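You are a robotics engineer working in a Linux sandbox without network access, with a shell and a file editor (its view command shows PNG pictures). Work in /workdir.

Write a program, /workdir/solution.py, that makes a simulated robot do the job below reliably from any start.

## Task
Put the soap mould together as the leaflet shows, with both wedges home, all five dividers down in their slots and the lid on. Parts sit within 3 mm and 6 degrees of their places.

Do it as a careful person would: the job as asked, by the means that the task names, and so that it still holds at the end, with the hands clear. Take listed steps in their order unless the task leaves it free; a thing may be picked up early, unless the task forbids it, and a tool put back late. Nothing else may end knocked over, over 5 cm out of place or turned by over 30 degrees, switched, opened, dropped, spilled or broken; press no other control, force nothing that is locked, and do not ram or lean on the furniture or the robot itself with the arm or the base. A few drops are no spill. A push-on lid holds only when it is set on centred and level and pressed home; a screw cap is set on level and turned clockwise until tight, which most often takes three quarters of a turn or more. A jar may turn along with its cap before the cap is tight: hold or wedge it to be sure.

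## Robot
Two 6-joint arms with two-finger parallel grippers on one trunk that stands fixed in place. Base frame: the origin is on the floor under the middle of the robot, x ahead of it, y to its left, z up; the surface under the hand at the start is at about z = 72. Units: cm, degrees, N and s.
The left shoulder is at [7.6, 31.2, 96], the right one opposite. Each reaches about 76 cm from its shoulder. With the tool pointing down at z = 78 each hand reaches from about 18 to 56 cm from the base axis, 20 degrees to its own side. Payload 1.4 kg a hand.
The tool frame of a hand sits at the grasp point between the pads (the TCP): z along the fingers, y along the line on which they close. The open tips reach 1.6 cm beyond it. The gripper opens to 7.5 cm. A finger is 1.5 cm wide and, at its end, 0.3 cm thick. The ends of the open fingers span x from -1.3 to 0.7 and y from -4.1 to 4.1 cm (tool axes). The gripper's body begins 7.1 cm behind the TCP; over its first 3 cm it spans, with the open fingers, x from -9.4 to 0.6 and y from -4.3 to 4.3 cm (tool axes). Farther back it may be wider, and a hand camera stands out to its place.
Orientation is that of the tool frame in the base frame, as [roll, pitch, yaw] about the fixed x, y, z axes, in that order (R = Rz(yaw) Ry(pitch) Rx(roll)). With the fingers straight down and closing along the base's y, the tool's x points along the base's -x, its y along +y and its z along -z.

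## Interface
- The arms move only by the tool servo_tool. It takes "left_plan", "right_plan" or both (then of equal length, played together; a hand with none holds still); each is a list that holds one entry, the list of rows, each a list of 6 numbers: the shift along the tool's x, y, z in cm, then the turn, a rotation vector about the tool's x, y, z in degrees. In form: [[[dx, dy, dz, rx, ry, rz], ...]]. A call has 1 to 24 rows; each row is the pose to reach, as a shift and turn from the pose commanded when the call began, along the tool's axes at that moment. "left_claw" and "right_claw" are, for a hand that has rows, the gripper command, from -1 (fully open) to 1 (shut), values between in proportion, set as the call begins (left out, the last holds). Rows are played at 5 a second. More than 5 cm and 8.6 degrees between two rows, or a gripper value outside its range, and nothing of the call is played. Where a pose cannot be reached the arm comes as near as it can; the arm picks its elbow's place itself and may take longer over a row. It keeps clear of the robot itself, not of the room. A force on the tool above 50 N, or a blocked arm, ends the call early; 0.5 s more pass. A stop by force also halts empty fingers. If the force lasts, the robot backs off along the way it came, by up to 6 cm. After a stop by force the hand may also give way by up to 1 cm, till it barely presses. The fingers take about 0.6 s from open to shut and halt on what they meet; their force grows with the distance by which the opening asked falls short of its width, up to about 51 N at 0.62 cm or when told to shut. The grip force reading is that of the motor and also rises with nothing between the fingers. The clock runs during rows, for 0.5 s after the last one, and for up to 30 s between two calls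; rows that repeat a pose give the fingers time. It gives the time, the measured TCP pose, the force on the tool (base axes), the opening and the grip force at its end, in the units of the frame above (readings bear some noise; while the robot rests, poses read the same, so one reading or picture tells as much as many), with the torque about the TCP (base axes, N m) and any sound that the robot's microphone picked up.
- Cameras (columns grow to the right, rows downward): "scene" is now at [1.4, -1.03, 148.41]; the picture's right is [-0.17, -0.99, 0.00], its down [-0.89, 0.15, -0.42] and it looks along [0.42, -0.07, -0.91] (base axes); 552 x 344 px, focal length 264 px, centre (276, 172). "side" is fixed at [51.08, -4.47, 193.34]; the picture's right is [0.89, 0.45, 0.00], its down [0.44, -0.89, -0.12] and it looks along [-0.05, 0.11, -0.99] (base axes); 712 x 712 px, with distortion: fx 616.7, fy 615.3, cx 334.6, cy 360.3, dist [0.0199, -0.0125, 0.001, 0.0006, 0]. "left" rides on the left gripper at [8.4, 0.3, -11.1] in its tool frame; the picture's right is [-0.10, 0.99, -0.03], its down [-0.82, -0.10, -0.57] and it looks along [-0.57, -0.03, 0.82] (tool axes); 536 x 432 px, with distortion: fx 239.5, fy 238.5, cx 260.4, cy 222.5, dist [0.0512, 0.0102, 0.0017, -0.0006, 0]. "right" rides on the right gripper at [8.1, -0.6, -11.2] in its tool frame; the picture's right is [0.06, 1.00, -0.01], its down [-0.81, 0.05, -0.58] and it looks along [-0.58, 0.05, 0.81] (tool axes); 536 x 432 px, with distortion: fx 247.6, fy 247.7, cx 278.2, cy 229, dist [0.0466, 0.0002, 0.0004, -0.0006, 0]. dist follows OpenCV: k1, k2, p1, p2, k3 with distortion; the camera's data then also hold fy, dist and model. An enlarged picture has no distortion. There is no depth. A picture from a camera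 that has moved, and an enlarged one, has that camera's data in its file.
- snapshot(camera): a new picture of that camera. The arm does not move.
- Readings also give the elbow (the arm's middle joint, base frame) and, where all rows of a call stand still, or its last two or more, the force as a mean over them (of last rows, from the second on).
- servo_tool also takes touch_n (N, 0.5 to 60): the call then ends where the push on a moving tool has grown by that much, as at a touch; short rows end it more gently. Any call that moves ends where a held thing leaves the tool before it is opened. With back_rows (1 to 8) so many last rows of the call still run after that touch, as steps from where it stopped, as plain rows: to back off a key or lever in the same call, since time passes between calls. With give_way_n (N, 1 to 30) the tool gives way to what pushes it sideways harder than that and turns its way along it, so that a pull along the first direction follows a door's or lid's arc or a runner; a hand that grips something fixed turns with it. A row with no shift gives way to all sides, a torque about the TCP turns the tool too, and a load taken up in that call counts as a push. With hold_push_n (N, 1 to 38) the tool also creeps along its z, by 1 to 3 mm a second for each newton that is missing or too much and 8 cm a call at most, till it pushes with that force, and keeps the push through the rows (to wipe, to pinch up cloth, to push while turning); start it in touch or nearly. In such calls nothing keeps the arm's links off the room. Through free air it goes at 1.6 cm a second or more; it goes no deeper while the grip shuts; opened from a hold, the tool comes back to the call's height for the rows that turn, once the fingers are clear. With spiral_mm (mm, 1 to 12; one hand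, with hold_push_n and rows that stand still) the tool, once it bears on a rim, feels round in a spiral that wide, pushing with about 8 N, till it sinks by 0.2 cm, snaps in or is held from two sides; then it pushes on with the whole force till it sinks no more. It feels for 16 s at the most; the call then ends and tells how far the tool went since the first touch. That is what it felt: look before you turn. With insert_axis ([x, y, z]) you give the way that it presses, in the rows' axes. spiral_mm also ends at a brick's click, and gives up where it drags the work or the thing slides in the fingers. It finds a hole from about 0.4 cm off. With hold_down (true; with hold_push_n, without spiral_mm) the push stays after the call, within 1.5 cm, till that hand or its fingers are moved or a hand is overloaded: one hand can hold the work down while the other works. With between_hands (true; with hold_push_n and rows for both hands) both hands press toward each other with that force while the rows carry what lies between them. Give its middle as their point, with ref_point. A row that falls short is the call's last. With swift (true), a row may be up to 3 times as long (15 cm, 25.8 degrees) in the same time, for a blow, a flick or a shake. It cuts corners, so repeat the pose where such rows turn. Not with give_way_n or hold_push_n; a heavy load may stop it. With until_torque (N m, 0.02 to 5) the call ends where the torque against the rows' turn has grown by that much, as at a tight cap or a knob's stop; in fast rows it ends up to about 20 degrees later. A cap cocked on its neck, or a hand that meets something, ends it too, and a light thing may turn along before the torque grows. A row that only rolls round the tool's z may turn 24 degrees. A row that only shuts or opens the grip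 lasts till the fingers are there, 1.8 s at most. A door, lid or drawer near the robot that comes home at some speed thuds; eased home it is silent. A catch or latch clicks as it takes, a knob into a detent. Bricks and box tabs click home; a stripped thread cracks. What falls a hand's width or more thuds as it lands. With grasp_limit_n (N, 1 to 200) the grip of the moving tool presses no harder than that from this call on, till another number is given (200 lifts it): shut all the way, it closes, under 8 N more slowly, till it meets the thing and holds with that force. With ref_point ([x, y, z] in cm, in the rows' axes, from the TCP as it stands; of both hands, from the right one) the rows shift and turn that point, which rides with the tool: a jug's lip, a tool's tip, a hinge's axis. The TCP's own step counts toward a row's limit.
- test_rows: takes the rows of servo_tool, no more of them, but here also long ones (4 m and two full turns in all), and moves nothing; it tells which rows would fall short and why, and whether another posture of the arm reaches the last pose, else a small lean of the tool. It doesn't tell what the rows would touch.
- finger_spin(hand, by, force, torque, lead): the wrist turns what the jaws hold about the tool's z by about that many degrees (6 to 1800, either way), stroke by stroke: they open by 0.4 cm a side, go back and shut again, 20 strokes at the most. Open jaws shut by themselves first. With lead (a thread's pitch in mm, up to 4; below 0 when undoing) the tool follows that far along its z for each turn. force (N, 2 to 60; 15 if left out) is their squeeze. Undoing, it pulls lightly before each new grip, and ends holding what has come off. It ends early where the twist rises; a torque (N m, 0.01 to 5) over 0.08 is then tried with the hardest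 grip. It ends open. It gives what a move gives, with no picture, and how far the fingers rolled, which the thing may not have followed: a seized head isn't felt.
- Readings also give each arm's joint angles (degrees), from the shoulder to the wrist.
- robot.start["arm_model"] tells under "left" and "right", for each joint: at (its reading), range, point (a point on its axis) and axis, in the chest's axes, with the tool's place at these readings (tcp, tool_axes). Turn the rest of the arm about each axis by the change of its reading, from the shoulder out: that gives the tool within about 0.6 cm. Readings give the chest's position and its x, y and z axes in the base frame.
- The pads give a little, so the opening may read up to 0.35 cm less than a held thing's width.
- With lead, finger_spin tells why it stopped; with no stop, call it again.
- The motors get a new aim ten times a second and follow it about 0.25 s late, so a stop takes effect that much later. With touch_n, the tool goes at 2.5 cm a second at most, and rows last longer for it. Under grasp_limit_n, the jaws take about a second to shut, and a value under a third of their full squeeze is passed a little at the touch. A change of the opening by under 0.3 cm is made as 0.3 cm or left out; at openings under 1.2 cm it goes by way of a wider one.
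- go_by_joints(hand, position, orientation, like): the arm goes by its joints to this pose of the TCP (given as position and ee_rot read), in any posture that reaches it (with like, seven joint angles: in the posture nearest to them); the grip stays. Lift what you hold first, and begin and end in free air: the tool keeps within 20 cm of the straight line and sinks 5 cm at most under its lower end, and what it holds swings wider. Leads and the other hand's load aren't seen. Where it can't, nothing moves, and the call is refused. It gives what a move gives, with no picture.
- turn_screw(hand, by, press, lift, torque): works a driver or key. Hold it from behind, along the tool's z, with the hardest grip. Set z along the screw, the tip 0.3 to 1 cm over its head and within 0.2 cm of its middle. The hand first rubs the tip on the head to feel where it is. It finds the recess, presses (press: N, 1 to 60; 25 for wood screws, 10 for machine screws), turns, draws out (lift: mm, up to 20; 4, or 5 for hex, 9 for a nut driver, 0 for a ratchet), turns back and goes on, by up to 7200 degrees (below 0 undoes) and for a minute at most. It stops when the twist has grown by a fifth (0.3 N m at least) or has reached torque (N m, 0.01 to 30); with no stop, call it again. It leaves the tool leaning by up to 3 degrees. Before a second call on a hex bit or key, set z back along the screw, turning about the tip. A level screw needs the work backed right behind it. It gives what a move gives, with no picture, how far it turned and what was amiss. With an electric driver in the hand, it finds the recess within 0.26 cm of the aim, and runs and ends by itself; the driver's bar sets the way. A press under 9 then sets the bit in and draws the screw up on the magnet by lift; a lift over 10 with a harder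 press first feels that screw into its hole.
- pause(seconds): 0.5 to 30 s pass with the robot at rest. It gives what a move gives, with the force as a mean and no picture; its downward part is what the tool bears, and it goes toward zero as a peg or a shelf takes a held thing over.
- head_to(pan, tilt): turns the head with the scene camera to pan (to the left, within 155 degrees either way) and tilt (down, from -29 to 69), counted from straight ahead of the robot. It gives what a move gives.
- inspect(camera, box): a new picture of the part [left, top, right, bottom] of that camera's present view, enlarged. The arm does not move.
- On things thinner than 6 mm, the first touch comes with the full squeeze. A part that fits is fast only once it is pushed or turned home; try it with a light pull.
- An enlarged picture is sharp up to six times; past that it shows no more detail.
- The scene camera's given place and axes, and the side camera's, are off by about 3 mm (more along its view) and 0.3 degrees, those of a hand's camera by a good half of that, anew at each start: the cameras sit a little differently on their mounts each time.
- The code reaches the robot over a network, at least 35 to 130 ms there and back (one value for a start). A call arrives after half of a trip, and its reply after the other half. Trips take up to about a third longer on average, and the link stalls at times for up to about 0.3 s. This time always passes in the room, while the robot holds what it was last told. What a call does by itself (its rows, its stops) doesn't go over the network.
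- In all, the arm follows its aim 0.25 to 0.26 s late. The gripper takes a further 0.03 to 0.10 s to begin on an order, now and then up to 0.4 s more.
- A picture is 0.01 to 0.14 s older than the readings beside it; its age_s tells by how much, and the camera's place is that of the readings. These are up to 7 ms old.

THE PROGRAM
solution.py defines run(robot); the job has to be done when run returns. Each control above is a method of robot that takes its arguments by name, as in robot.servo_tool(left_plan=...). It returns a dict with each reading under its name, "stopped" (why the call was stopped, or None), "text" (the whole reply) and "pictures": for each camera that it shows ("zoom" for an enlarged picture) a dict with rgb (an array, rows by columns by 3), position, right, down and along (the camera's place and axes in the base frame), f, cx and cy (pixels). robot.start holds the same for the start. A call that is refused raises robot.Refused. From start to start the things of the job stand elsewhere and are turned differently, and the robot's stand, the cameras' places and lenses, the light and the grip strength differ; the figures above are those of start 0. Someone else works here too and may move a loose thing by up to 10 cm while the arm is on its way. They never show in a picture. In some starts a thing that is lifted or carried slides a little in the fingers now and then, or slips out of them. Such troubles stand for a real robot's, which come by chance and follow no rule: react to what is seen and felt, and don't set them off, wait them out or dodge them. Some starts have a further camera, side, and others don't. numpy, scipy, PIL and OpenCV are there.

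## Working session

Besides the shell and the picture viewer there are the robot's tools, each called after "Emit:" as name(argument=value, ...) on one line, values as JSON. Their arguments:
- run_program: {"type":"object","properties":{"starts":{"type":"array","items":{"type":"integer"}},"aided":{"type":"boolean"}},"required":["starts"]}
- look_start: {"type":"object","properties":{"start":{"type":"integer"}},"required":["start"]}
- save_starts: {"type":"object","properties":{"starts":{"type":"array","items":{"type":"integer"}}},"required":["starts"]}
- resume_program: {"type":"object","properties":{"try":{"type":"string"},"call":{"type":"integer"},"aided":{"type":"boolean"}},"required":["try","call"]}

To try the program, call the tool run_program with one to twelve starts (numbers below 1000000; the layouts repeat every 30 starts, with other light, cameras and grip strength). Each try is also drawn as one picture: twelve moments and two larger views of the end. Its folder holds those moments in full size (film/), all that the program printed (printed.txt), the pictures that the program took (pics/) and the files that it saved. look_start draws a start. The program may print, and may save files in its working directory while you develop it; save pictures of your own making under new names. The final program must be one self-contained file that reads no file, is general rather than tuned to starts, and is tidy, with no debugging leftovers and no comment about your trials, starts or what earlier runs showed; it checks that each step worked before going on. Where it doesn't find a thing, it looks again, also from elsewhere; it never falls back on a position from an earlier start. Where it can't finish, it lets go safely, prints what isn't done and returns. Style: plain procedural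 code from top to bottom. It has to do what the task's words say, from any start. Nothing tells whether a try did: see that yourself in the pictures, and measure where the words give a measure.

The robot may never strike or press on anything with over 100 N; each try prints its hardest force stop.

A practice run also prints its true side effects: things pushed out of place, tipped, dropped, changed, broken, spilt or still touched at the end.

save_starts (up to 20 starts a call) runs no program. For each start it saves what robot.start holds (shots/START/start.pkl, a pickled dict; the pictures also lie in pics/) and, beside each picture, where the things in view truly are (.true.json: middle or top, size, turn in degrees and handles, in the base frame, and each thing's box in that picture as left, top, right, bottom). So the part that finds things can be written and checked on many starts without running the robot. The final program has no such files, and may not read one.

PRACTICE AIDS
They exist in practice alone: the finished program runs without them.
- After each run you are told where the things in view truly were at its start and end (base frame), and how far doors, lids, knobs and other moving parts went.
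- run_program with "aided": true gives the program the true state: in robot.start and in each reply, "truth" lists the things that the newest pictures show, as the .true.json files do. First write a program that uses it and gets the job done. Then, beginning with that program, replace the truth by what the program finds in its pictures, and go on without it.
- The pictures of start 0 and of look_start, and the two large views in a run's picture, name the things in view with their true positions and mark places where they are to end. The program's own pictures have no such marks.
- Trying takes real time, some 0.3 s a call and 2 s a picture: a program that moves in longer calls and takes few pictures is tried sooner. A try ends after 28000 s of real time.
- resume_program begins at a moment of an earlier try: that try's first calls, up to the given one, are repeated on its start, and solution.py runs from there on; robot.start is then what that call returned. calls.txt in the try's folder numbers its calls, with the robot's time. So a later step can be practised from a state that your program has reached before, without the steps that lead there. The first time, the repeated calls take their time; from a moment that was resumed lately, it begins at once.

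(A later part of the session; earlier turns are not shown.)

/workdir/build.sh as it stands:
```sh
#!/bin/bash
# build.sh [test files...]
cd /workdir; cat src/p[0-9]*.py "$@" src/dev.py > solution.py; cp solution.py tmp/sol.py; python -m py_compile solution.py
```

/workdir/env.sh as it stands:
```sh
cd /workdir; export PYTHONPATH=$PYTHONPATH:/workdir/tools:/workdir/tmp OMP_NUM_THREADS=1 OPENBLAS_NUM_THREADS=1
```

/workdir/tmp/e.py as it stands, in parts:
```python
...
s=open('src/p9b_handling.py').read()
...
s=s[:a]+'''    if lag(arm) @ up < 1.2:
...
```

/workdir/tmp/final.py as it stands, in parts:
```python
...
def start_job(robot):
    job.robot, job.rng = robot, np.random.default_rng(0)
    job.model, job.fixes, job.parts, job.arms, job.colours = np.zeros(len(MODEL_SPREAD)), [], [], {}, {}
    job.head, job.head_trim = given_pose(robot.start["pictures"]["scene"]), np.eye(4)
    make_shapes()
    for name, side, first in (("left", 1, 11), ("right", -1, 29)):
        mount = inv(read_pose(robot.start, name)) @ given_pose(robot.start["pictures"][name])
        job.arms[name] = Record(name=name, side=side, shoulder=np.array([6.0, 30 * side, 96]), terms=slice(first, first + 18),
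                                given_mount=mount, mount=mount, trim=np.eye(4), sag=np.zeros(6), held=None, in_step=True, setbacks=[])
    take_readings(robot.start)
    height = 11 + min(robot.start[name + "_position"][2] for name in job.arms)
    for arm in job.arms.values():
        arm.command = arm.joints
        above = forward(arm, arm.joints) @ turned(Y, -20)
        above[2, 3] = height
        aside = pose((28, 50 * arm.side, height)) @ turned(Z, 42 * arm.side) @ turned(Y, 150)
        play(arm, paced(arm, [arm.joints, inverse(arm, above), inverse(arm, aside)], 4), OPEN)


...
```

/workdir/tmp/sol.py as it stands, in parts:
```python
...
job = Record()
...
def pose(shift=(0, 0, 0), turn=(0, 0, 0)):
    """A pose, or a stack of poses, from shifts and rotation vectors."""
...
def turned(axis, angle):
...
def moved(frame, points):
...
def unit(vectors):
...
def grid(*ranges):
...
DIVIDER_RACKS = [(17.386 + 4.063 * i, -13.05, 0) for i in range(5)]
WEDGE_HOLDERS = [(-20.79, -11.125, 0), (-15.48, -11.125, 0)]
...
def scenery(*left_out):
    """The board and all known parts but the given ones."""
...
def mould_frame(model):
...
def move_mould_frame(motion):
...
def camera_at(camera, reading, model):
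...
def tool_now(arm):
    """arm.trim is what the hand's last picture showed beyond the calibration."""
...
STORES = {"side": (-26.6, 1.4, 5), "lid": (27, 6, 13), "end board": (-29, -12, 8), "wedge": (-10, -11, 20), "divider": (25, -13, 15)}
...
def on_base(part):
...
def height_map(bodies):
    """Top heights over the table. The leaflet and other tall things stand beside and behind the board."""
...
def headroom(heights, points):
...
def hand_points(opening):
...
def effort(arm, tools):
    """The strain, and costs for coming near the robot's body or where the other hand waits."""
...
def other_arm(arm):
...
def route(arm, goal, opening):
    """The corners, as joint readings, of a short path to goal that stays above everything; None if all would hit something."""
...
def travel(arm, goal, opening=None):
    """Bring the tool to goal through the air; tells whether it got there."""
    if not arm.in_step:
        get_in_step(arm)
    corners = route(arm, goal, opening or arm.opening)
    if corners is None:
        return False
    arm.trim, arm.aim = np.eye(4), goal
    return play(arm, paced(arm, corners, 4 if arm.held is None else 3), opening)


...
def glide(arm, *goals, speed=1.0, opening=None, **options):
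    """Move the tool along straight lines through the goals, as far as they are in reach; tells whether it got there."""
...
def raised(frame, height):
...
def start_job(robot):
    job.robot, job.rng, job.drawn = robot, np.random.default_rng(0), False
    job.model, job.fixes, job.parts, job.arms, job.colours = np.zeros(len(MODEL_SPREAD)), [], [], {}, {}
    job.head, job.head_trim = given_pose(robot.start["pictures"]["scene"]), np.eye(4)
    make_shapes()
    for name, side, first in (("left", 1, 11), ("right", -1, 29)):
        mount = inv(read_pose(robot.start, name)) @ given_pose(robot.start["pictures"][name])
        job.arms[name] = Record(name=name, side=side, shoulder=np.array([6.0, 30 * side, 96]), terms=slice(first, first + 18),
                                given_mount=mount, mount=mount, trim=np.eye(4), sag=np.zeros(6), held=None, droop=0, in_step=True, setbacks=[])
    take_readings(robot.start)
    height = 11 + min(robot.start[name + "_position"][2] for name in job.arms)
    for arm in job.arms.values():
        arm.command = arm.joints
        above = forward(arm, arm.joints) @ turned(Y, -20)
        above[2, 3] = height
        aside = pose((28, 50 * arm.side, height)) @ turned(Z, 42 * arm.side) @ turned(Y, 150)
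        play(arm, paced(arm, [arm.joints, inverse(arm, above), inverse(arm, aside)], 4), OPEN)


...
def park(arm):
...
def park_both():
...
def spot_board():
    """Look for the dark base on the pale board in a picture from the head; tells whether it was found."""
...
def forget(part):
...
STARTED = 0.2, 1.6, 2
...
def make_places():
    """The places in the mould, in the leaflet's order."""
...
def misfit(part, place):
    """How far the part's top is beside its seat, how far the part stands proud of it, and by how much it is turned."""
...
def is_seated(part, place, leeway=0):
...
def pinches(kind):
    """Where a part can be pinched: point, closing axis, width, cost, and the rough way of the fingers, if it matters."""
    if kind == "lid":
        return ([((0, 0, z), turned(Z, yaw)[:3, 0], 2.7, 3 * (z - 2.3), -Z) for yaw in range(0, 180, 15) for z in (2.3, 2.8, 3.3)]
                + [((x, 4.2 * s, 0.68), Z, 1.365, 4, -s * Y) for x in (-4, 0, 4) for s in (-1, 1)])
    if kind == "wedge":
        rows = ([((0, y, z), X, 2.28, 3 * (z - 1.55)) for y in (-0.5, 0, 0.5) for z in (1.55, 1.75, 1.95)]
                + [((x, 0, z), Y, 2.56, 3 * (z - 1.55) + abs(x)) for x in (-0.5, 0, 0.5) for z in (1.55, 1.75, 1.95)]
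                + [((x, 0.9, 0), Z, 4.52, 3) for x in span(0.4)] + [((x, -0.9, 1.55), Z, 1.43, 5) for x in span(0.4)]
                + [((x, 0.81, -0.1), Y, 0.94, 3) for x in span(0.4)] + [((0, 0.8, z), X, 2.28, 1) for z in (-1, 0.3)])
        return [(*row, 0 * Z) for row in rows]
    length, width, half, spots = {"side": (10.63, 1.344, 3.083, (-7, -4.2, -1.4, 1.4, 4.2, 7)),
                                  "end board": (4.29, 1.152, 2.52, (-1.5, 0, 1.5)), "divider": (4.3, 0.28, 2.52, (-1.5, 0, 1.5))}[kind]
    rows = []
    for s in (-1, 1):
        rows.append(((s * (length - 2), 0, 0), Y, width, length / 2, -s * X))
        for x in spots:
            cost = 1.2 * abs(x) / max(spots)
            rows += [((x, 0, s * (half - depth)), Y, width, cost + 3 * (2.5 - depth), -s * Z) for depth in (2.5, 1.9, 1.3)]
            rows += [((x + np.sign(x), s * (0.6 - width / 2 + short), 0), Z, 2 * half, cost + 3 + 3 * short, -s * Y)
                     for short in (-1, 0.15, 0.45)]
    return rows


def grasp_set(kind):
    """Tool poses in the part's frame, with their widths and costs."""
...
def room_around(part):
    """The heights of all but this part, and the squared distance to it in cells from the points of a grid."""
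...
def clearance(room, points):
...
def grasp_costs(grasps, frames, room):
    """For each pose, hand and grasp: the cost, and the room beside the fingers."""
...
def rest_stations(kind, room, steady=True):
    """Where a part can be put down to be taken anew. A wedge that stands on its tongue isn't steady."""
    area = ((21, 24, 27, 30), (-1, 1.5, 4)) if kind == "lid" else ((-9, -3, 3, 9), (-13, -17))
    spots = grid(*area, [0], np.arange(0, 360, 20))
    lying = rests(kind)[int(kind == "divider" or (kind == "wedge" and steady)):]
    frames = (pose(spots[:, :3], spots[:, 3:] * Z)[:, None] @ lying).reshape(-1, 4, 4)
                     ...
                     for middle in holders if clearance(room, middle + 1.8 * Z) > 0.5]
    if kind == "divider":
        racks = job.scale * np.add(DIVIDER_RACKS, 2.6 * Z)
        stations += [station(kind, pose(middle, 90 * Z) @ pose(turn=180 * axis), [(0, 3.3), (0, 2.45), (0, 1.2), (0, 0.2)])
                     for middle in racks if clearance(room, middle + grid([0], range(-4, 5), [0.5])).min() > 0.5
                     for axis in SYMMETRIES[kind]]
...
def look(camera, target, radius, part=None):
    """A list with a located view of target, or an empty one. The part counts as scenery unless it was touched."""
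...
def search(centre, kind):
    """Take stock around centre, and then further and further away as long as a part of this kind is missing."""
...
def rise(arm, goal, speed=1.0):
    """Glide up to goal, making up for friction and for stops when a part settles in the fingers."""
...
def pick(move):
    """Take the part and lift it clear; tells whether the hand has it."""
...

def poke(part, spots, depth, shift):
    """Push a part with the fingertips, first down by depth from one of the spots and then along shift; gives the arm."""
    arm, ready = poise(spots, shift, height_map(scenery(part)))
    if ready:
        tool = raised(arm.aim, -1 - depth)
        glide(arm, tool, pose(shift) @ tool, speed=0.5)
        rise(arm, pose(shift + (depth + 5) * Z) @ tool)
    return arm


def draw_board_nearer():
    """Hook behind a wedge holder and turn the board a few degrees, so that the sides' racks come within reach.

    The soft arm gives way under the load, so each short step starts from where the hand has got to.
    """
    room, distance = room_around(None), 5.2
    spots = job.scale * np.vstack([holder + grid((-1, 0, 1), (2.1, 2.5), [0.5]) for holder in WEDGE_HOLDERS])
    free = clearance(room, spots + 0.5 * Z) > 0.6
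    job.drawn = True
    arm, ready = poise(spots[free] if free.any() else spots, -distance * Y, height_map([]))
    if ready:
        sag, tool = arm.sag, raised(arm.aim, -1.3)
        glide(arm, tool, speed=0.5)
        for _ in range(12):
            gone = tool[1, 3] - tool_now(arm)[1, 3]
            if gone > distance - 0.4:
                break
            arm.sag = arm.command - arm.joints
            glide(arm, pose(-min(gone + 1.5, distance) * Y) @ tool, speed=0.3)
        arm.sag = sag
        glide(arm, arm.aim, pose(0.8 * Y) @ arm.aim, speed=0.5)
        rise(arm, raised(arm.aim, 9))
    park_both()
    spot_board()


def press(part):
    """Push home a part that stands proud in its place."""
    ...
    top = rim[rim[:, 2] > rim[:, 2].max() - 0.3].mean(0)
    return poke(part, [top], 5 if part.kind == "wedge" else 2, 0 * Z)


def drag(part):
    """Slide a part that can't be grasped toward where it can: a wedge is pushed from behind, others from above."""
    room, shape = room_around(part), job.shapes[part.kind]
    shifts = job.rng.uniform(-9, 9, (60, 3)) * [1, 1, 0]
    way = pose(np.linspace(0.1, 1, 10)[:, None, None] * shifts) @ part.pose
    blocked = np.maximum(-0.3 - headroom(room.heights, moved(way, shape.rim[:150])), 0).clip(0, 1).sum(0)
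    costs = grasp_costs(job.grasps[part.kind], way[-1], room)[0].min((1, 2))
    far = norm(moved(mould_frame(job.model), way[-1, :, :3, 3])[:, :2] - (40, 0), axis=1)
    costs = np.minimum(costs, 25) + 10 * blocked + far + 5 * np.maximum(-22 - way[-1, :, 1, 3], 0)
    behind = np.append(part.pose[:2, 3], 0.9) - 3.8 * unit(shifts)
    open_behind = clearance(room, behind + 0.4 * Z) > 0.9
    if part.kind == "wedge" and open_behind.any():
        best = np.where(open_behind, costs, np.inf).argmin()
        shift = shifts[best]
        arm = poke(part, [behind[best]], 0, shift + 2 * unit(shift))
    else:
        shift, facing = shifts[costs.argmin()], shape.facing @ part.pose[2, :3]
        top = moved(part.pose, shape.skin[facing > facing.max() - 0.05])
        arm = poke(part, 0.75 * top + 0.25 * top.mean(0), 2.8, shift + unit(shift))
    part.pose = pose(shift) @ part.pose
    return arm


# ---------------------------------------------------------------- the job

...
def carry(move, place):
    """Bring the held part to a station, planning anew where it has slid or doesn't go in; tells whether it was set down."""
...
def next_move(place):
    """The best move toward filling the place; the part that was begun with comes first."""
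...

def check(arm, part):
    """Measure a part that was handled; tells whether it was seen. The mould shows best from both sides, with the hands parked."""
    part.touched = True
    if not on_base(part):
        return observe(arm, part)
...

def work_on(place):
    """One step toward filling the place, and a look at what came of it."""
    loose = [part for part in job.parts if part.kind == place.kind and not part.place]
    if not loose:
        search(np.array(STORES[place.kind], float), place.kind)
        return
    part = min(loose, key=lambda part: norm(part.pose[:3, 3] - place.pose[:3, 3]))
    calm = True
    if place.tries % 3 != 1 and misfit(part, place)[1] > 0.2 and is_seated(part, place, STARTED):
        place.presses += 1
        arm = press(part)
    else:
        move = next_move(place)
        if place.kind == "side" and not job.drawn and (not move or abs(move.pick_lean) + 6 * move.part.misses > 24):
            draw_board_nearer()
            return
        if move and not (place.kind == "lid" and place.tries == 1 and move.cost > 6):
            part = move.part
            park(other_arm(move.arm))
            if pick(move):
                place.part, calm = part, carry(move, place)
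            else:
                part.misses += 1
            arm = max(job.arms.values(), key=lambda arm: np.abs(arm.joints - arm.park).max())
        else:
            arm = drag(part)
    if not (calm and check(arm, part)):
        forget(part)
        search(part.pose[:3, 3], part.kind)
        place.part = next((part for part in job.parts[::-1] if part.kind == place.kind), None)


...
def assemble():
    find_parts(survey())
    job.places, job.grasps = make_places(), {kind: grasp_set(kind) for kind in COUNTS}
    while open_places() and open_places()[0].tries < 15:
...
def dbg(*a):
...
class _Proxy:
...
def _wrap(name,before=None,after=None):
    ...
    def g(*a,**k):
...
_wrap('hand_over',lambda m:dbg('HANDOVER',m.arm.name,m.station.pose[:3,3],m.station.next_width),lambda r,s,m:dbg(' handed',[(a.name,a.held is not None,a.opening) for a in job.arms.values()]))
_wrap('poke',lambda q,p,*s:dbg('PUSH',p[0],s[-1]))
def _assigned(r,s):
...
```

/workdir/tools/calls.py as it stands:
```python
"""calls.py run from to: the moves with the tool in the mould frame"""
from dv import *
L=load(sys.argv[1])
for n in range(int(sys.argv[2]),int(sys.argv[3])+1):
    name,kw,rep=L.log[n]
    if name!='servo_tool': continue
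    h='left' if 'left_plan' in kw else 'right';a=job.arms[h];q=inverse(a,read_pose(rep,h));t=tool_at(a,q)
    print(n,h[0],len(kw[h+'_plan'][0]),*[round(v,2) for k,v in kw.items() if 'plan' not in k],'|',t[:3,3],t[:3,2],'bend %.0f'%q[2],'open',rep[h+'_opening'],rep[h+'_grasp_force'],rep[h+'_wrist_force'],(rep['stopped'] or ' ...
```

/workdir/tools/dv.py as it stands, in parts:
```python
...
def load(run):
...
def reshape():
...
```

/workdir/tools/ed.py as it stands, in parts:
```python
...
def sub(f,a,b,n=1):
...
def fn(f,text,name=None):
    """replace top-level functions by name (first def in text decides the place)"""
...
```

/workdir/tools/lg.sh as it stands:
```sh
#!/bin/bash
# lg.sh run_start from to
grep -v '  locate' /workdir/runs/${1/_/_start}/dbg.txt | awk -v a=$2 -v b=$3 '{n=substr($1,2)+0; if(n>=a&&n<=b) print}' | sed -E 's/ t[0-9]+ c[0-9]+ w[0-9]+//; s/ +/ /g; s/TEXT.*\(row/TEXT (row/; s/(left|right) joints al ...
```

```bash
. /workdir/env.sh; python tools/calls.py 033_108 168 185 | cut -c1-120; tools/lg.sh 033_45 560 930 | grep -v " hunt\| state\|line_up True\|sink True" | cut -c1-150 | head -120
```

```text
168 l 12 1.0 | [-27.41 -13.58  22.69] [ 0.36  0.16 -0.92] bend 64 open 0.0 30.9 [-0.5, 0.3, -0.1] 
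169 l 11 1.0 | [-15.36  -3.46   6.48] [ 0.07  0.02 -1.  ] bend 35 open 0.0 31.5 [-2.0, -0.3, 0.0] 
170 l 4 | [-15.35  -3.56   4.72] [ 0.07  0.01 -1.  ] bend 35 open 0.0 31.0 [1.4, -0.9, 0.6] 
172 l 3 | [-15.    -4.29   3.08] [ 0.06 -0.01 -1.  ] bend 36 open 0.0 31.1 [0.3, 0.8, -0.2] 
174 l 4 | [-14.99  -4.45   1.79] [ 0.06 -0.02 -1.  ] bend 35 open 0.0 30.4 [-1.0, -0.1, -0.2] 
175 l 6 | [-15.06  -5.14   1.5 ] [ 0.06  0.01 -1.  ] bend 44 open 0.0 31.0 [2.9, -0.5, 1.0] 
176 l 4 | [-15.11  -5.34   1.94] [ 0.05  0.03 -1.  ] bend 48 open 0.0 31.3 [7.3, -2.3, -1.4] 
177 l 2 | [-15.12  -5.39   1.93] [ 0.05  0.04 -1.  ] bend 50 open 0.0 31.4 [7.3, -2.5, -2.1] 
178 l 2 | [-15.32  -6.98   1.9 ] [ 0.05 -0.02 -1.  ] bend 50 open 0.0 31.0 [4.4, -0.9, 1.4] 
179 l 7 | [-15.3   -6.98   1.92] [ 0.06  0.03 -1.  ] bend 56 open 0.0 30.7 [8.7, -1.2, -1.5] 
180 l 2 | [-15.78  -9.97   1.89] [ 0.04 -0.07 -1.  ] bend 59 open 0.0 30.9 [4.0, 1.1, 3.8] 
181 l 5 | [-15.21  -7.59   1.82] [ 0.05 -0.02 -1.  ] bend 53 open 0.0 31.0 [2.9, -1.3, -0.6] 
182 l 11 | [-15.16  -7.79   9.82] [ 0.05 -0.03 -1.  ] bend 51 open 0.0 30.8 [-2.2, 0.4, 0.5] 
183 l 2 | [-15.19  -7.59  10.72] [ 0.05 -0.03 -1.  ] bend 49 open 0.0 31.2 [1.1, -0.4, -0.8] 
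184 l 12 | [-24.28 -16.81  24.19] [ 0.41  0.11 -0.9 ] bend 71 open 0.0 31.2 [2.4, 0.1, -0.2] 
185 l 12 | [-37.07 -24.18  33.29] [ 0.53  0.49 -0.69] bend 87 open 0.0 30.9 [0.1, 0.4, 0.3] 
[561 p258] track divider True .82 [ .12 .01 -.04 .04 -.73 .32] [256, 257, 258]
[580 p267] track divider True .96 [ .05 -.01 .09 .05 .03 -. ] [265, 266, 267]
[580 p267] insert True .19 hold [-.32 .05 .11 -.51 -.66 -.41]
[588 p271] track divider True .99 [ .01 -.01 -.01 .77 .03 -.09] [268, 269, 270, 271]
[588 p271] FILLED divider [.02 .01 .77]
[588 p271] PUSH [ 16.4 -10.84 2.66] [-3.68 -9.81 . ]
[600 p276] track divider True .93 [-1.57 -1.44 -.36 29.26 5.3 14.88] [274, 275, 276]
[600 p276] PICK divider right [ 10.97 -21.67 -.02] w 5.34 slack .71 cost 95.68 lean .0 0 to [-20.71 -20.81 13.89]
[605 p279] track divider True .86 [ .01 -.02 -. -.26 -.03 .2 ] [277, 278, 279]
[615 p283] track divider True .74 [ .34 .78 -.01 .04 .01 .47] [281, 282, 283]
[615 p283] picked True 5.32
[615 p283] HANDOVER right [-20.71 -20.81 13.89] .28
[617 p284] track divider True .99 [-.05 .12 .04 .45 -.05 -.19] [284]
[619 p285] track divider True .98 [ .06 .03 -.04 .08 -.48 .73] [285]
[621 p286] track divider True .9 [-.02 .01 .05 1.4 .05 .77] [286]
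[627 p286] handed [('left', True, .19), ('right', False, 6.82)]
[627 p286] HANDOVER left [-15.32 -16.53 14.2 ] .28
[629 p287] track divider True .72 [-.02 .05 -.02 .39 -.02 -.92] [287]
[631 p288] track divider True .94 [ .02 -.12 .03 -.4 .26 1.02] [288]
[633 p289] track divider True .78 [ .08 -.16 .1 -.44 1.22 .8 ] [289]
[640 p289] handed [('left', False, 1.79), ('right', True, .2)]
[640 p289] INSERT right .0 [.02 .01 5.55]
[645 p292] track divider True .82 [-.3 -.01 -.08 .08 -.39 .2 ] [290, 291, 292]
[659 p297] track divider True .99 [-.03 -.09 -.08 -.09 -.13 -.21] [295, 296, 297]
[659 p297] insert True .2 hold [ .33 -.01 -.15 -.11 -.55 -.14]
[667 p301] track divider True .97 [-.03 -.01 -. .14 .02 -.34] [298, 299, 300, 301]
[667 p301] FILLED divider [.03 . .3 ]
[667 p301] PUSH [ 32.95 -10.09 4.52] [-8.4 9.25 -. ]
[679 p306] track divider False .95 [ . . . . -. -.] []
[679 p306] forget divider [23.72 -3.47 2.32]
[679 p306] SEARCH divider [23.72 -3.47 2.32]
[688 p312] track divider True .91 [ 3.31 . -.01 1.28 .06 -.07] [308, 309, 310, 311, 312]
[688 p312] missing []
[688 p312] PUSH [ 32.95 -13.73 4.52] [-8.51 -5.38 . ]
[700 p317] track divider False .98 [ . . . -. -. .] [315, 316, 317]
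[700 p317] forget divider [ 23.8 -16.7 2.29]
[700 p317] SEARCH divider [ 23.8 -16.7 2.29]
[709 p323] missing []
[709 p323] PICK divider right [33.11 -9.51 2.8 ] w .28 slack .71 cost 3.49 lean .0 .0 to [2.78 .01 5.55]
[714 p326] track divider True .84 [ .01 -.01 -.03 -.4 .3 -.26] [324, 325, 326]
[722 p328] picked True .19
[722 p328] INSERT right .0 [2.78 .01 5.55]
[727 p331] track divider True .85 [-.19 . -.11 -.04 .27 .34] [329, 330, 331]
[744 p338] track divider True .97 [-.01 -.02 .12 .06 -.19 -.09] [336, 337, 338]
[744 p338] insert True .19 hold [ .17 -.01 -.11 -.14 .08 -.21]
[751 p342] track divider True 1.0 [-.03 .02 -.01 .09 .06 -.48] [339, 340, 341, 342]
[751 p342] FILLED divider [.03 .01 .23]
[751 p342] PUSH [ 28.6 -13.28 3.7 ] [-2.35 -2.46 -. ]
[762 p347] track divider True .81 [ 1.69 -1.16 -1.18 -.04 .12 .78] [345, 346, 347]
[762 p347] PUSH [ 28.62 -13.32 3.73] [-3.05 -1.78 . ]
[773 p352] track divider True .86 [ 1.3 -1.57 -1.51 .72 .19 -.47] [350, 351, 352]
[773 p352] PUSH [ 28.62 -13.29 3.81] [-2.48 -.98 -. ]
[784 p357] track divider True .77 [ .67 -1.07 -1.08 .2 -.15 .34] [355, 356, 357]
[784 p357] PUSH [ 28.61 -13.25 3.82] [-3.13 -.76 . ]
[795 p362] track divider True .77 [ .54 -1.5 -1.6 -1.18 -. -.13] [360, 361, 362]
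[795 p362] PUSH [ 28.61 -13.24 3.71] [ 9.25 -6.82 -. ]
[807 p367] track divider False .77 [-. . . . . -.] [365, 366, 367]
[807 p367] forget divider [ 38.73 -18.26 1.94]
[807 p367] SEARCH divider [ 38.73 -18.26 1.94]
[815 p372] missing []
[815 p372] PUSH [ 28.6 -13.22 3.82] [-2.46 -2.18 -. ]
[826 p377] track divider True .67 [ 1.55 -1.21 -1.15 -.73 -.22 .37] [375, 376, 377]
[826 p377] PUSH [ 28.55 -13.21 3.84] [-.39 -5.79 -. ]
[837 p382] track divider True .87 [ 4.35 -.26 -.31 -.01 .2 .06] [380, 381, 382]
[837 p382] PUSH [ 28.62 -13.64 3.81] [-1.99 -2.27 . ]
[848 p387] track divider True .86 [ 1.49 -.91 -.97 .74 -.63 .38] [385, 386, 387]
[848 p387] PUSH [ 28.66 -13.69 3.8 ] [-1.03 4.73 -. ]
[859 p392] track divider True .76 [-3.44 -.52 -.59 -1.14 .54 -.09] [390, 391, 392]
[859 p392] PUSH [ 28.63 -13.34 3.73] [-2.22 -1.41 . ]
[871 p397] track divider True .73 [ .96 -.98 -.88 .67 -.09 -.23] [395, 396, 397]
[871 p397] PUSH [ 28.58 -13.26 3.82] [-1.76 -2.74 -. ]
[882 p402] track divider True .87 [ 1.86 -.88 -.91 -. .25 -.06] [400, 401, 402]
[882 p402] PUSH [ 28.62 -13.29 3.8 ] [-1.65 4.02 -. ]
[893 p407] track divider True .85 [-2.88 -.89 -.92 .26 -. .12] [405, 406, 407]
[893 p407] PUSH [ 28.62 -13.09 3.81] [-2.19 -2.97 . ]
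[904 p412] track divider True .83 [ 2.12 -1.12 -1.17 -1.51 -.3 -.25] [410, 411, 412]
[904 p412] PUSH [ 28.61 -13.14 3.71] [-1.98 2.25 -. ]
[915 p417] track divider True .88 [-1.46 -.94 -.92 1.76 -.3 .18] [415, 416, 417]
[915 p417] PUSH [ 28.66 -13.12 3.8 ] [-.95 -6.09 . ]
[926 p422] track divider True .8 [ 4.47 -.54 -.38 -1.45 1.2 -.48] [420, 421, 422]
[927 p422] end 355 MB
```

```bash
. /workdir/env.sh; python tools/dv.py 033_45 1 343 345 346 370 371 372
```

```text
(no output)
```

View /workdir/tmp/a.png

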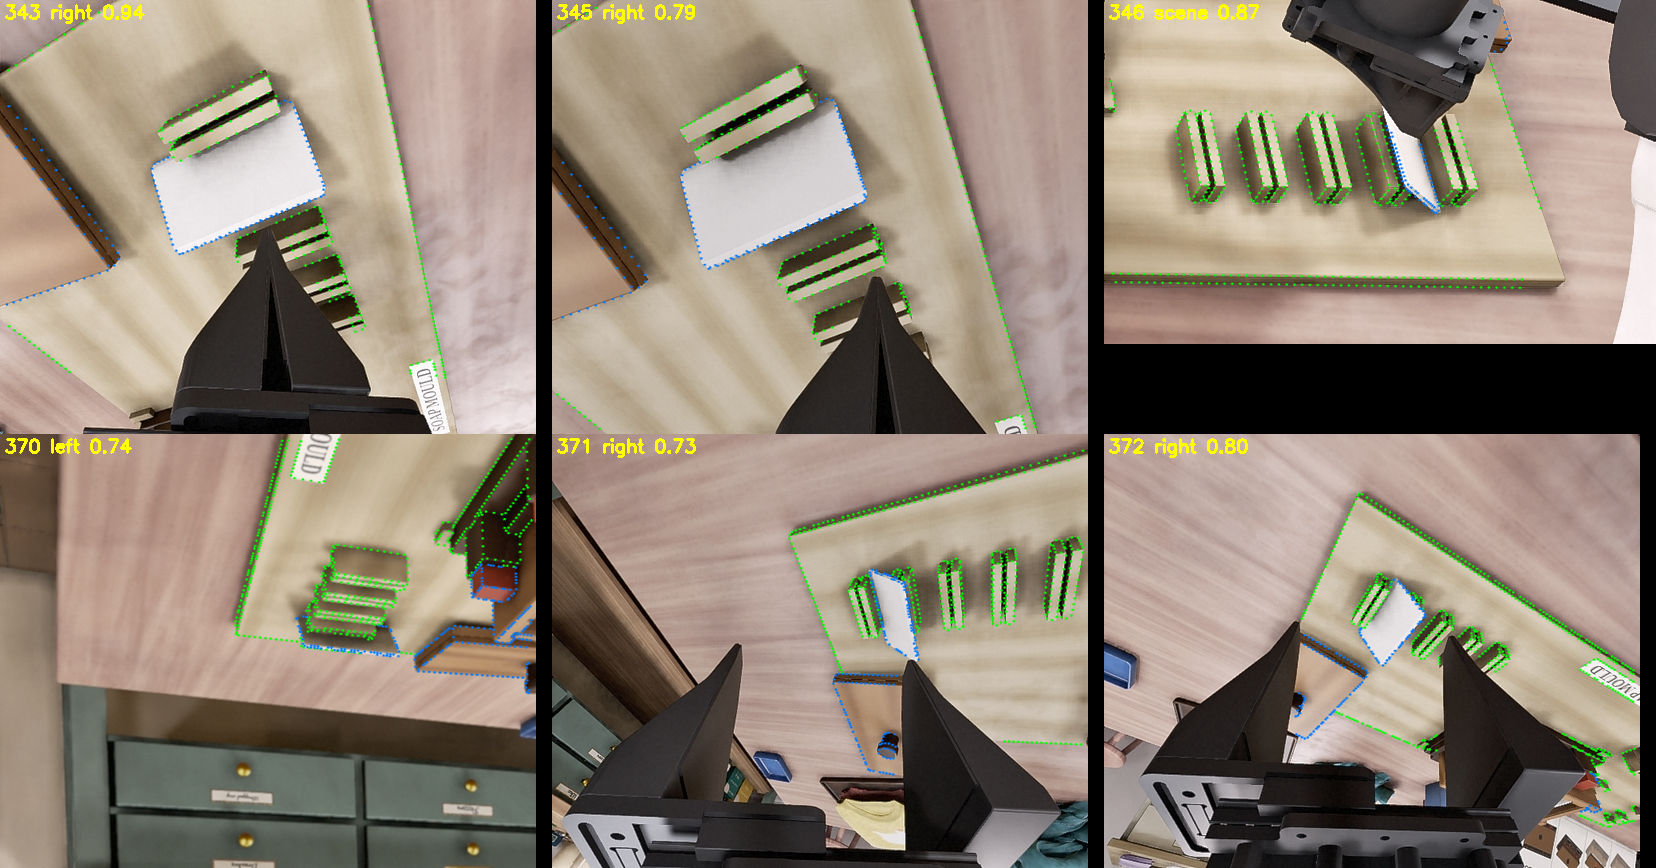

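```bash
. /workdir/env.sh; cat > tmp/j4.py <<'E'
from dv import *
import sol
old=sol.pinches
def extra(mode):
    def f(kind):
        rows=old(kind)
        for s in(-1,1):
            if 'a' in mode: rows+=[((x,0,s*2.02),Y,.28,9,-s*Z) for x in(-3.5,-1.5,0,1.5,3.5)]
            if 'b' in mode: rows+=[((x,0,s*(2.52-d)),Y,.28,7,-s*Z) for x in(-3.9,-3.1,3.1,3.9) for d in(1.2,)]
        return rows
    return f
def leaning(rack,side,dy,tilt):
    x,y,_=job.scale*DIVIDER_RACKS[rack];h=2.066*job.scale[2];foot=x+side*(.804*job.scale[0]+h/np.tan(np.radians(tilt)))
    return pose((foot,y+dy,0))@turned(Y,-side*(90-tilt))@pose((side*.14,0,2.52*job.scale[2]),90*Z)
if __name__=='__main__':
  for run in ('033_45','027_100','033_87'):
    L=load(run);reshape();job.parts=[p for p in job.parts if p.place and p.kind!='lid']
    part=Record(kind='divider');room=room_around(part)
    F=np.array([leaning(r,s,dy,t) for t in(41,55) for s in(1,-1) for r in(1,3) for dy in(-2.5,-1.2,0,1.2,2.5)])
    for mode in('','a','b','ab'):
        sol.pinches=extra(mode);g=grasp_set('divider');c=grasp_costs(g,F,room)[0].min((1,2))
        print(run,'%2s'%mode,len(g.tools),' | '.join(' '.join('%2d'%x if x<99 else ' -' for x in r) for r in c.reshape(-1,10)))
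E
python tmp/j4.py
```

```text
033_45    1444  4  -  -  -  4  4  -  -  -  2 |  4  -  -  -  6  -  -  -  -  - |  2  6  6  6  2  2  5  5  5  2 |  2  6  6  6  2  4  9  9  9  7
033_45  a 1824  4  9 10 12  4  4  9 10  9  2 |  4  9 10  9  6  -  -  -  -  - |  2  6  6  6  2  2  5  5  5  2 |  2  6  6  6  2  4  9  9  9  7
033_45  b 1748  4  7 10 10  4  4  7  8  7  2 |  4  7  9  8  6  -  -  -  -  - |  2  6  6  6  2  2  5  5  5  2 |  2  6  6  6  2  4  9  9  9  7
033_45 ab 2128  4  7 10 10  4  4  7  8  7  2 |  4  7  9  8  6  -  -  -  -  - |  2  6  6  6  2  2  5  5  5  2 |  2  6  6  6  2  4  9  9  9  7
027_100    1444  6  -  -  -  2  5  -  -  -  2 |  4  -  -  -  2  -  -  -  -  - |  4  4  4  4  2  3  5  5  5  2 |  3  4  4  4  2  6  7  8  9  2
027_100  a 1824  6  9 10 10  2  5  9 10  9  2 |  4  9 10  9  2  -  -  -  -  - |  4  4  4  4  2  3  5  5  5  2 |  3  4  4  4  2  6  7  8  9  2
027_100  b 1748  6  8  9  9  2  5  7  8  7  2 |  4  7  8  7  2  -  -  -  -  - |  4  4  4  4  2  3  5  5  5  2 |  3  4  4  4  2  6  7  8  9  2
027_100 ab 2128  6  8  9  9  2  5  7  8  7  2 |  4  7  8  7  2  -  -  -  -  - |  4  4  4  4  2  3  5  5  5  2 |  3  4  4  4  2  6  7  8  9  2
033_87    1444  4  -  -  -  8  4  -  -  -  4 |  4  -  -  -  4  -  -  -  -  - |  2  5  5  5  3  2  5  5  5  2 |  2  4  4  5  2  4  8  8  8  8
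033_87  a 1824  4  9 10 11  8  4  9 10  9  4 |  4  9 10  9  4  -  -  -  -  - |  2  5  5  5  3  2  5  5  5  2 |  2  4  4  5  2  4  8  8  8  8
033_87  b 1748  4  7 10 10  8  4  7  9  7  4 |  4  7  8  7  4  -  -  -  -  - |  2  5  5  5  3  2  5  5  5  2 |  2  4  4  5  2  4  8  8  8  8
033_87 ab 2128  4  7 10 10  8  4  7  9  7  4 |  4  7  8  7  4  -  -  -  -  - |  2  5  5  5  3  2  5  5  5  2 |  2  4  4  5  2  4  8  8  8  8
```

```bash
. /workdir/env.sh; python - <<'E'
from ed import *
sub('p7','corners = route(arm, goal, opening or arm.opening)','corners = route(arm, goal, arm.opening if opening is None else opening)')
sub('p9a','''        for x in spots:
''','''        if kind == "divider":
            rows += [((x, 0, s * (half - 1.2)), Y, width, 4 + abs(x), -s * Z) for x in (-3.9, -3.1, 3.1, 3.9)]
        for x in spots:
''')
fn('p9b','''
def poise(spots, shift, on_the_way):
    """Bring the shut fingertips of a hand 1 cm over one of the spots; gives that arm, or None.

    From the spot they can go along shift, clear of the bodies on_the_way.
    """
    count = 6000
    spots, leans = job.rng.choice(spots, count), job.rng.normal(size=(count, 3)) * [24, 24, 0]
    tools = pose(spots, leans) @ turned(X, 180) @ turned(Z, job.rng.uniform(0, 360, count)) @ pose(-1.6 * Z)
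    points = hand_points(0)[::3]
    points = moved(tools, points[points[:, 2] < 0.3])
    before, after = (ndimage.maximum_filter(height_map(bodies), 3) for bodies in (scenery(), on_the_way))
    gap = np.min([headroom(before, points)] + [headroom(after, points + share * shift) for share in (0.3, 0.6, 1)], 0)
    stops = np.array([raised(tools, 4), tools, pose(shift) @ tools])
    costs = np.array([effort(arm, stops).sum(0) for arm in job.arms.values()])
    costs += 20 * (1 + tools[:, 2, 2]) + norm(spots - spots.mean(0) - shift / 4, axis=1)
    costs += 3 * (headroom(ndimage.maximum_filter(before, 5), points) < 0.2) + np.where(gap > 0.2, 0, np.inf)
    hand, best = np.unravel_index(costs.argmin(), costs.shape)
    arm = list(job.arms.values())[hand]
    park(other_arm(arm))
    if costs.min() == np.inf or not any(travel(arm, raised(tools[best], height), 0) for height in (4, 7)):
        return None
    for height in (2, 1):
        glide(arm, raised(tools[best], height), speed=0.7)
        arm.sag = arm.sag + 0.6 * (arm.command - arm.sag - arm.joints)
        look(arm.name, spots[best], 11)
    return arm
''')
fn('p9b','''
def poke(part, spots, depth, shift):
    """Push a part with the fingertips: down by depth from one of the spots, then along shift. Tells whether that was done."""
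    arm = poise(spots, shift, scenery(part))
    if arm:
        tool = raised(arm.aim, -1 - depth)
        glide(arm, tool, pose(shift) @ tool, speed=0.5)
        rise(arm, pose(shift + (depth + 5) * Z) @ tool)
    return arm is not None


def board_shift():
    return norm(job.model[:2] - job.first_place)
''')
fn('p9b','''
def draw_board_nearer():
    """Hook behind a wedge holder and turn the board a few degrees, so that the sides' racks come within reach.

    The soft arm gives way under the load, so each short step starts from where the hand has got to.
    """
    spots = job.scale * np.vstack([holder + grid(range(-1, 2), (2, 2.4, 2.9, 3.5), (0.5, 1.2)) for holder in WEDGE_HOLDERS])
    spots = spots[clearance(room_around(None), spots + 0.5 * Z) > 0.6]
    arm = len(spots) and poise(spots, -6 * Y, [])
    if not arm:
        return
    sag, tool = arm.sag, raised(arm.aim, -1.3)
    slack = moved(tool, 1.6 * Z)[0, 1] - job.scale[1] * (WEDGE_HOLDERS[0][1] + 1.7)
    distance = slack + 1.4 * (3.2 - board_shift())
    glide(arm, tool, speed=0.5)
    for _ in range(12):
        gone = tool[1, 3] - tool_now(arm)[1, 3]
        if gone > distance - 1:
            break
        arm.sag = arm.command - arm.joints
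        glide(arm, pose(-(gone + 1.2) * Y) @ tool, speed=0.3)
    arm.sag = sag
    glide(arm, arm.aim, pose(0.8 * Y) @ tool_now(arm), speed=0.5)
    rise(arm, raised(arm.aim, 9))
    park_both()
    spot_board()
''')
sub('p9b','    return poke(part, [top], 5','    poke(part, [top], 5')
fn('p9b','''
def drag(part):
    """Slide a part that can't be grasped toward where it can: by an edge from behind, or else from above."""
    room, shape = room_around(part), job.shapes[part.kind]
    rim, centre = moved(part.pose, shape.rim), part.pose[:3, 3]
    level = unit(min(part.pose[:3, :3].T, key=lambda axis: abs(axis[2])) * [1, 1, 0])
    directions = turned(Z, 22.5 * np.arange(64))[:, :3, :3] @ level
    shifts = directions * job.rng.uniform(3, 11, (64, 1))
    way = pose(np.linspace(0.1, 1, 10)[:, None, None] * shifts) @ part.pose
    blocked = (-0.3 - headroom(room.heights, moved(way, np.vstack([shape.rim[:120], shape.skin[:60]])))).clip(0, 1).sum(0)
    behind = centre - directions * (1.2 + ((centre - rim) @ directions.T).max(0))[:, None]
    far = norm(moved(mould_frame(job.model), centre + shifts)[:, :2] - (40, 0), axis=1)
    costs = np.minimum(grasp_costs(job.grasps[part.kind], way[-1], room)[0].min((1, 2)), 25)
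    costs += 10 * blocked + far + 5 * np.maximum(-20 - (centre + shifts)[:, 1], 0)
    costs += 20 * (part.kind != "lid") * (clearance(room, behind) < 0.9)
    shift, direction = shifts[costs.argmin()], directions[costs.argmin()]
    edge = rim[rim[:, 2] > rim[:, 2].min() + 1]
    spots = edge - np.outer((edge - behind[costs.argmin()]) @ direction, direction) - 0.7 * Z
    if part.kind == "lid" or not (len(spots) and poke(part, spots, 0, shift + 1.5 * direction)):
        facing = shape.facing @ part.pose[2, :3]
        top = moved(part.pose, shape.skin[facing > facing.max() - 0.05])
        poke(part, 0.75 * top + 0.25 * top.mean(0), 2.8, shift + direction)
    part.pose = pose(shift) @ part.pose
''')
sub('p8','job.robot, job.rng, job.drawn = robot, np.random.default_rng(0), False','job.robot, job.rng = robot, np.random.default_rng(0)')
sub('p9c','''    job.places, job.grasps = make_places()''','''    job.first_place = job.model[:2].copy()
    job.places, job.grasps = make_places()''')
fn('p9c','''
def work_on(place):
    """One step toward filling the place, and a look at what came of it."""
    loose = [part for part in job.parts if part.kind == place.kind and not part.place]
    if not loose:
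        search(np.array(STORES[place.kind], float), place.kind)
        return
    part = min(loose, key=lambda part: norm(part.pose[:3, 3] - place.pose[:3, 3]))
    proud = place.tries % 3 != 1 and misfit(part, place)[1] > 0.2 and is_seated(part, place, STARTED)
    move, calm = None if proud else next_move(place), True
    too_far = place.kind == "side" and not on_base(part) and (not move or abs(move.pick_lean) + 6 * move.part.misses > 24)
    if proud:
        place.presses += 1
        press(part)
    elif too_far and board_shift() < 2.2 and place.tries % 5 < 4:
        draw_board_nearer()
        return
    elif not move or (place.kind == "lid" and place.tries == 1 and move.cost > 6):
        drag(part)
    else:
        part = move.part
        park(other_arm(move.arm))
        if pick(move):
            place.part, calm = part, carry(move, place)
        else:
            part.misses += 1
    if not (calm and check(part)):
        forget(part)
        search(part.pose[:3, 3], part.kind)
        place.part = next((part for part in job.parts[::-1] if part.kind == place.kind), None)
''')
sub('p9c','''def check(arm, part):''','''def check(part):''')
sub('p9c','''    part.touched = True
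    if not on_base(part):''','''    arm = max(job.arms.values(), key=lambda arm: np.abs(arm.joints - arm.park).max())
    part.touched = True
    if not on_base(part):''')
sub('dev',"_wrap('poke',lambda q,p,*s:dbg('PUSH',p[0],s[-1]))","_wrap('poke',lambda q,p,*s:dbg('PUSH',q.kind,q.pose[:3,3],*s),lambda r,*s:dbg(' pushed',r))")
E
./build.sh; cat > tmp/j5.py <<'E'
from dv import *
import sol
class Done(Exception): pass
def trav(arm,goal,opening=None):
    r=route(arm,goal,0)
    if r is not None: print('   ',arm.name,moved(goal,1.6*Z)[0],'z',goal[:3,2],'x',goal[:3,0]);raise Done
    return False
sol.travel=trav;sol.park=lambda a:0
def setup(run,first=True):
    L=load(run);reshape()
    if first:
        v=[v for v in L.views if v.npic>19 and hasattr(v,'parts')][0]
        job.parts=[Record(kind=k,pose=p,quality=.8,place=None,misses=0,touched=False) for k,p in v.parts]
        move_mould_frame(camera_at(v.camera,v.reading,job.model)@inv(v.pose))
    for a in job.arms.values(): a.joints=a.command=a.park;a.sag=0*a.sag
if __name__=='__main__':
  for run in sys.argv[1:]:
    setup(run);job.first_place=job.model[:2];t=time.time();print(run,end=' ')
    try: draw_board_nearer();print('   none')
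    except Done: pass
  print(time.time()-t)
E
python tmp/j5.py 033_156 033_186 033_87 033_108 033_44 033_45 027_161 021_103 021_107 021_23 019_34 | sed 's/\[0 p0.*//'
```

```text
033_156 
    left [-15.95  -7.38   5.25] z [ 0.17  0.24 -0.96] x [-0.97  0.2  -0.12]
033_186 

    left [-20.17  -7.4    5.26] z [ 0.07  0.27 -0.96] x [-0.97 -0.21 -0.13]
033_87 
    left [-15.98  -7.39   4.51] z [ 0.07  0.2  -0.98] x [-1.   -0.05 -0.08]
033_108 
    left [-20.32  -8.45   5.23] z [-0.09  0.17 -0.98] x [ 0.2  -0.96 -0.18]
033_44 
    right [-14.98  -7.96   5.24] z [-0.18  0.07 -0.98] x [-0.24 -0.97 -0.02]
033_45 
    left [-19.46  -7.5    5.27] z [ 0.12  0.2  -0.97] x [-0.99 -0.01 -0.12]
027_161 
    left [-15.95  -7.38   5.2 ] z [ 0.28  0.16 -0.95] x [-0.9   0.37 -0.21]
021_103 
    left [-20.22  -8.4    5.26] z [ 0.15  0.11 -0.98] x [ 0.02 -0.99 -0.11]
021_107 
    left [-20.6   -8.15   5.26] z [-0.1   0.08 -0.99] x [ 0.97 -0.21 -0.12]
021_23 
    left [-18.86  -7.84   5.26] z [ 0.05  0.06 -1.  ] x [ 1.   -0.08  0.05]
019_34 
    right [-16.99  -8.48   4.49] z [-0.11  0.09 -0.99] x [-0.04 -1.   -0.09]
0.8880410194396973
```

```bash
. /workdir/env.sh; cd /workdir; ls; ls src; wc -l src/*.py; cat build.sh final.sh; cat tools/rv.sh
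```

```text
__pycache__
bak
build.sh
env.sh
final.sh
old
pics
runs
shots
solution.py
src
start0
tmp
tools
dev.py
p1_geometry.py
p2_shapes.py
p3_kinematics.py
p4_calibration.py
p5_vision.py
p6_parts.py
p7_motion.py
p8_survey.py
p9a_planning.py
p9b_handling.py
p9c_job.py
t_lean.py
t_push.py
t_rep.py
t_self.py
t_sides.py
t_survey.py
    82 src/dev.py
    66 src/p1_geometry.py
   158 src/p2_shapes.py
    46 src/p3_kinematics.py
    80 src/p4_calibration.py
   234 src/p5_vision.py
   238 src/p6_parts.py
   207 src/p7_motion.py
   168 src/p8_survey.py
   302 src/p9a_planning.py
   442 src/p9b_handling.py
   148 src/p9c_job.py
    41 src/t_lean.py
     9 src/t_push.py
    24 src/t_rep.py
    19 src/t_self.py
     6 src/t_sides.py
     7 src/t_survey.py
  2277 total
#!/bin/bash
# build.sh [test files...]
cd /workdir; cat src/p[0-9]*.py "$@" src/dev.py > solution.py; cp solution.py tmp/sol.py; python -m py_compile solution.py
#!/bin/bash
cd /workdir; python -c "
import glob
open('solution.py','w').write(''.join(open(f).read() for f in sorted(glob.glob('src/p[0-9]*.py'))).rstrip()+'\n')"; python -m py_compile solution.py; md5sum solution.py
python tools/sm.py runs/$1_*; for r in runs/$1_*; do [ -z "$2" ] && python tools/moves.py $1_${r#*start} | tr '\n' ' ' | cut -c1-400; grep -h "route\|ROUTE\|SPOT" $r/dbg.txt | cut -c1-120 | head -8; done
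```

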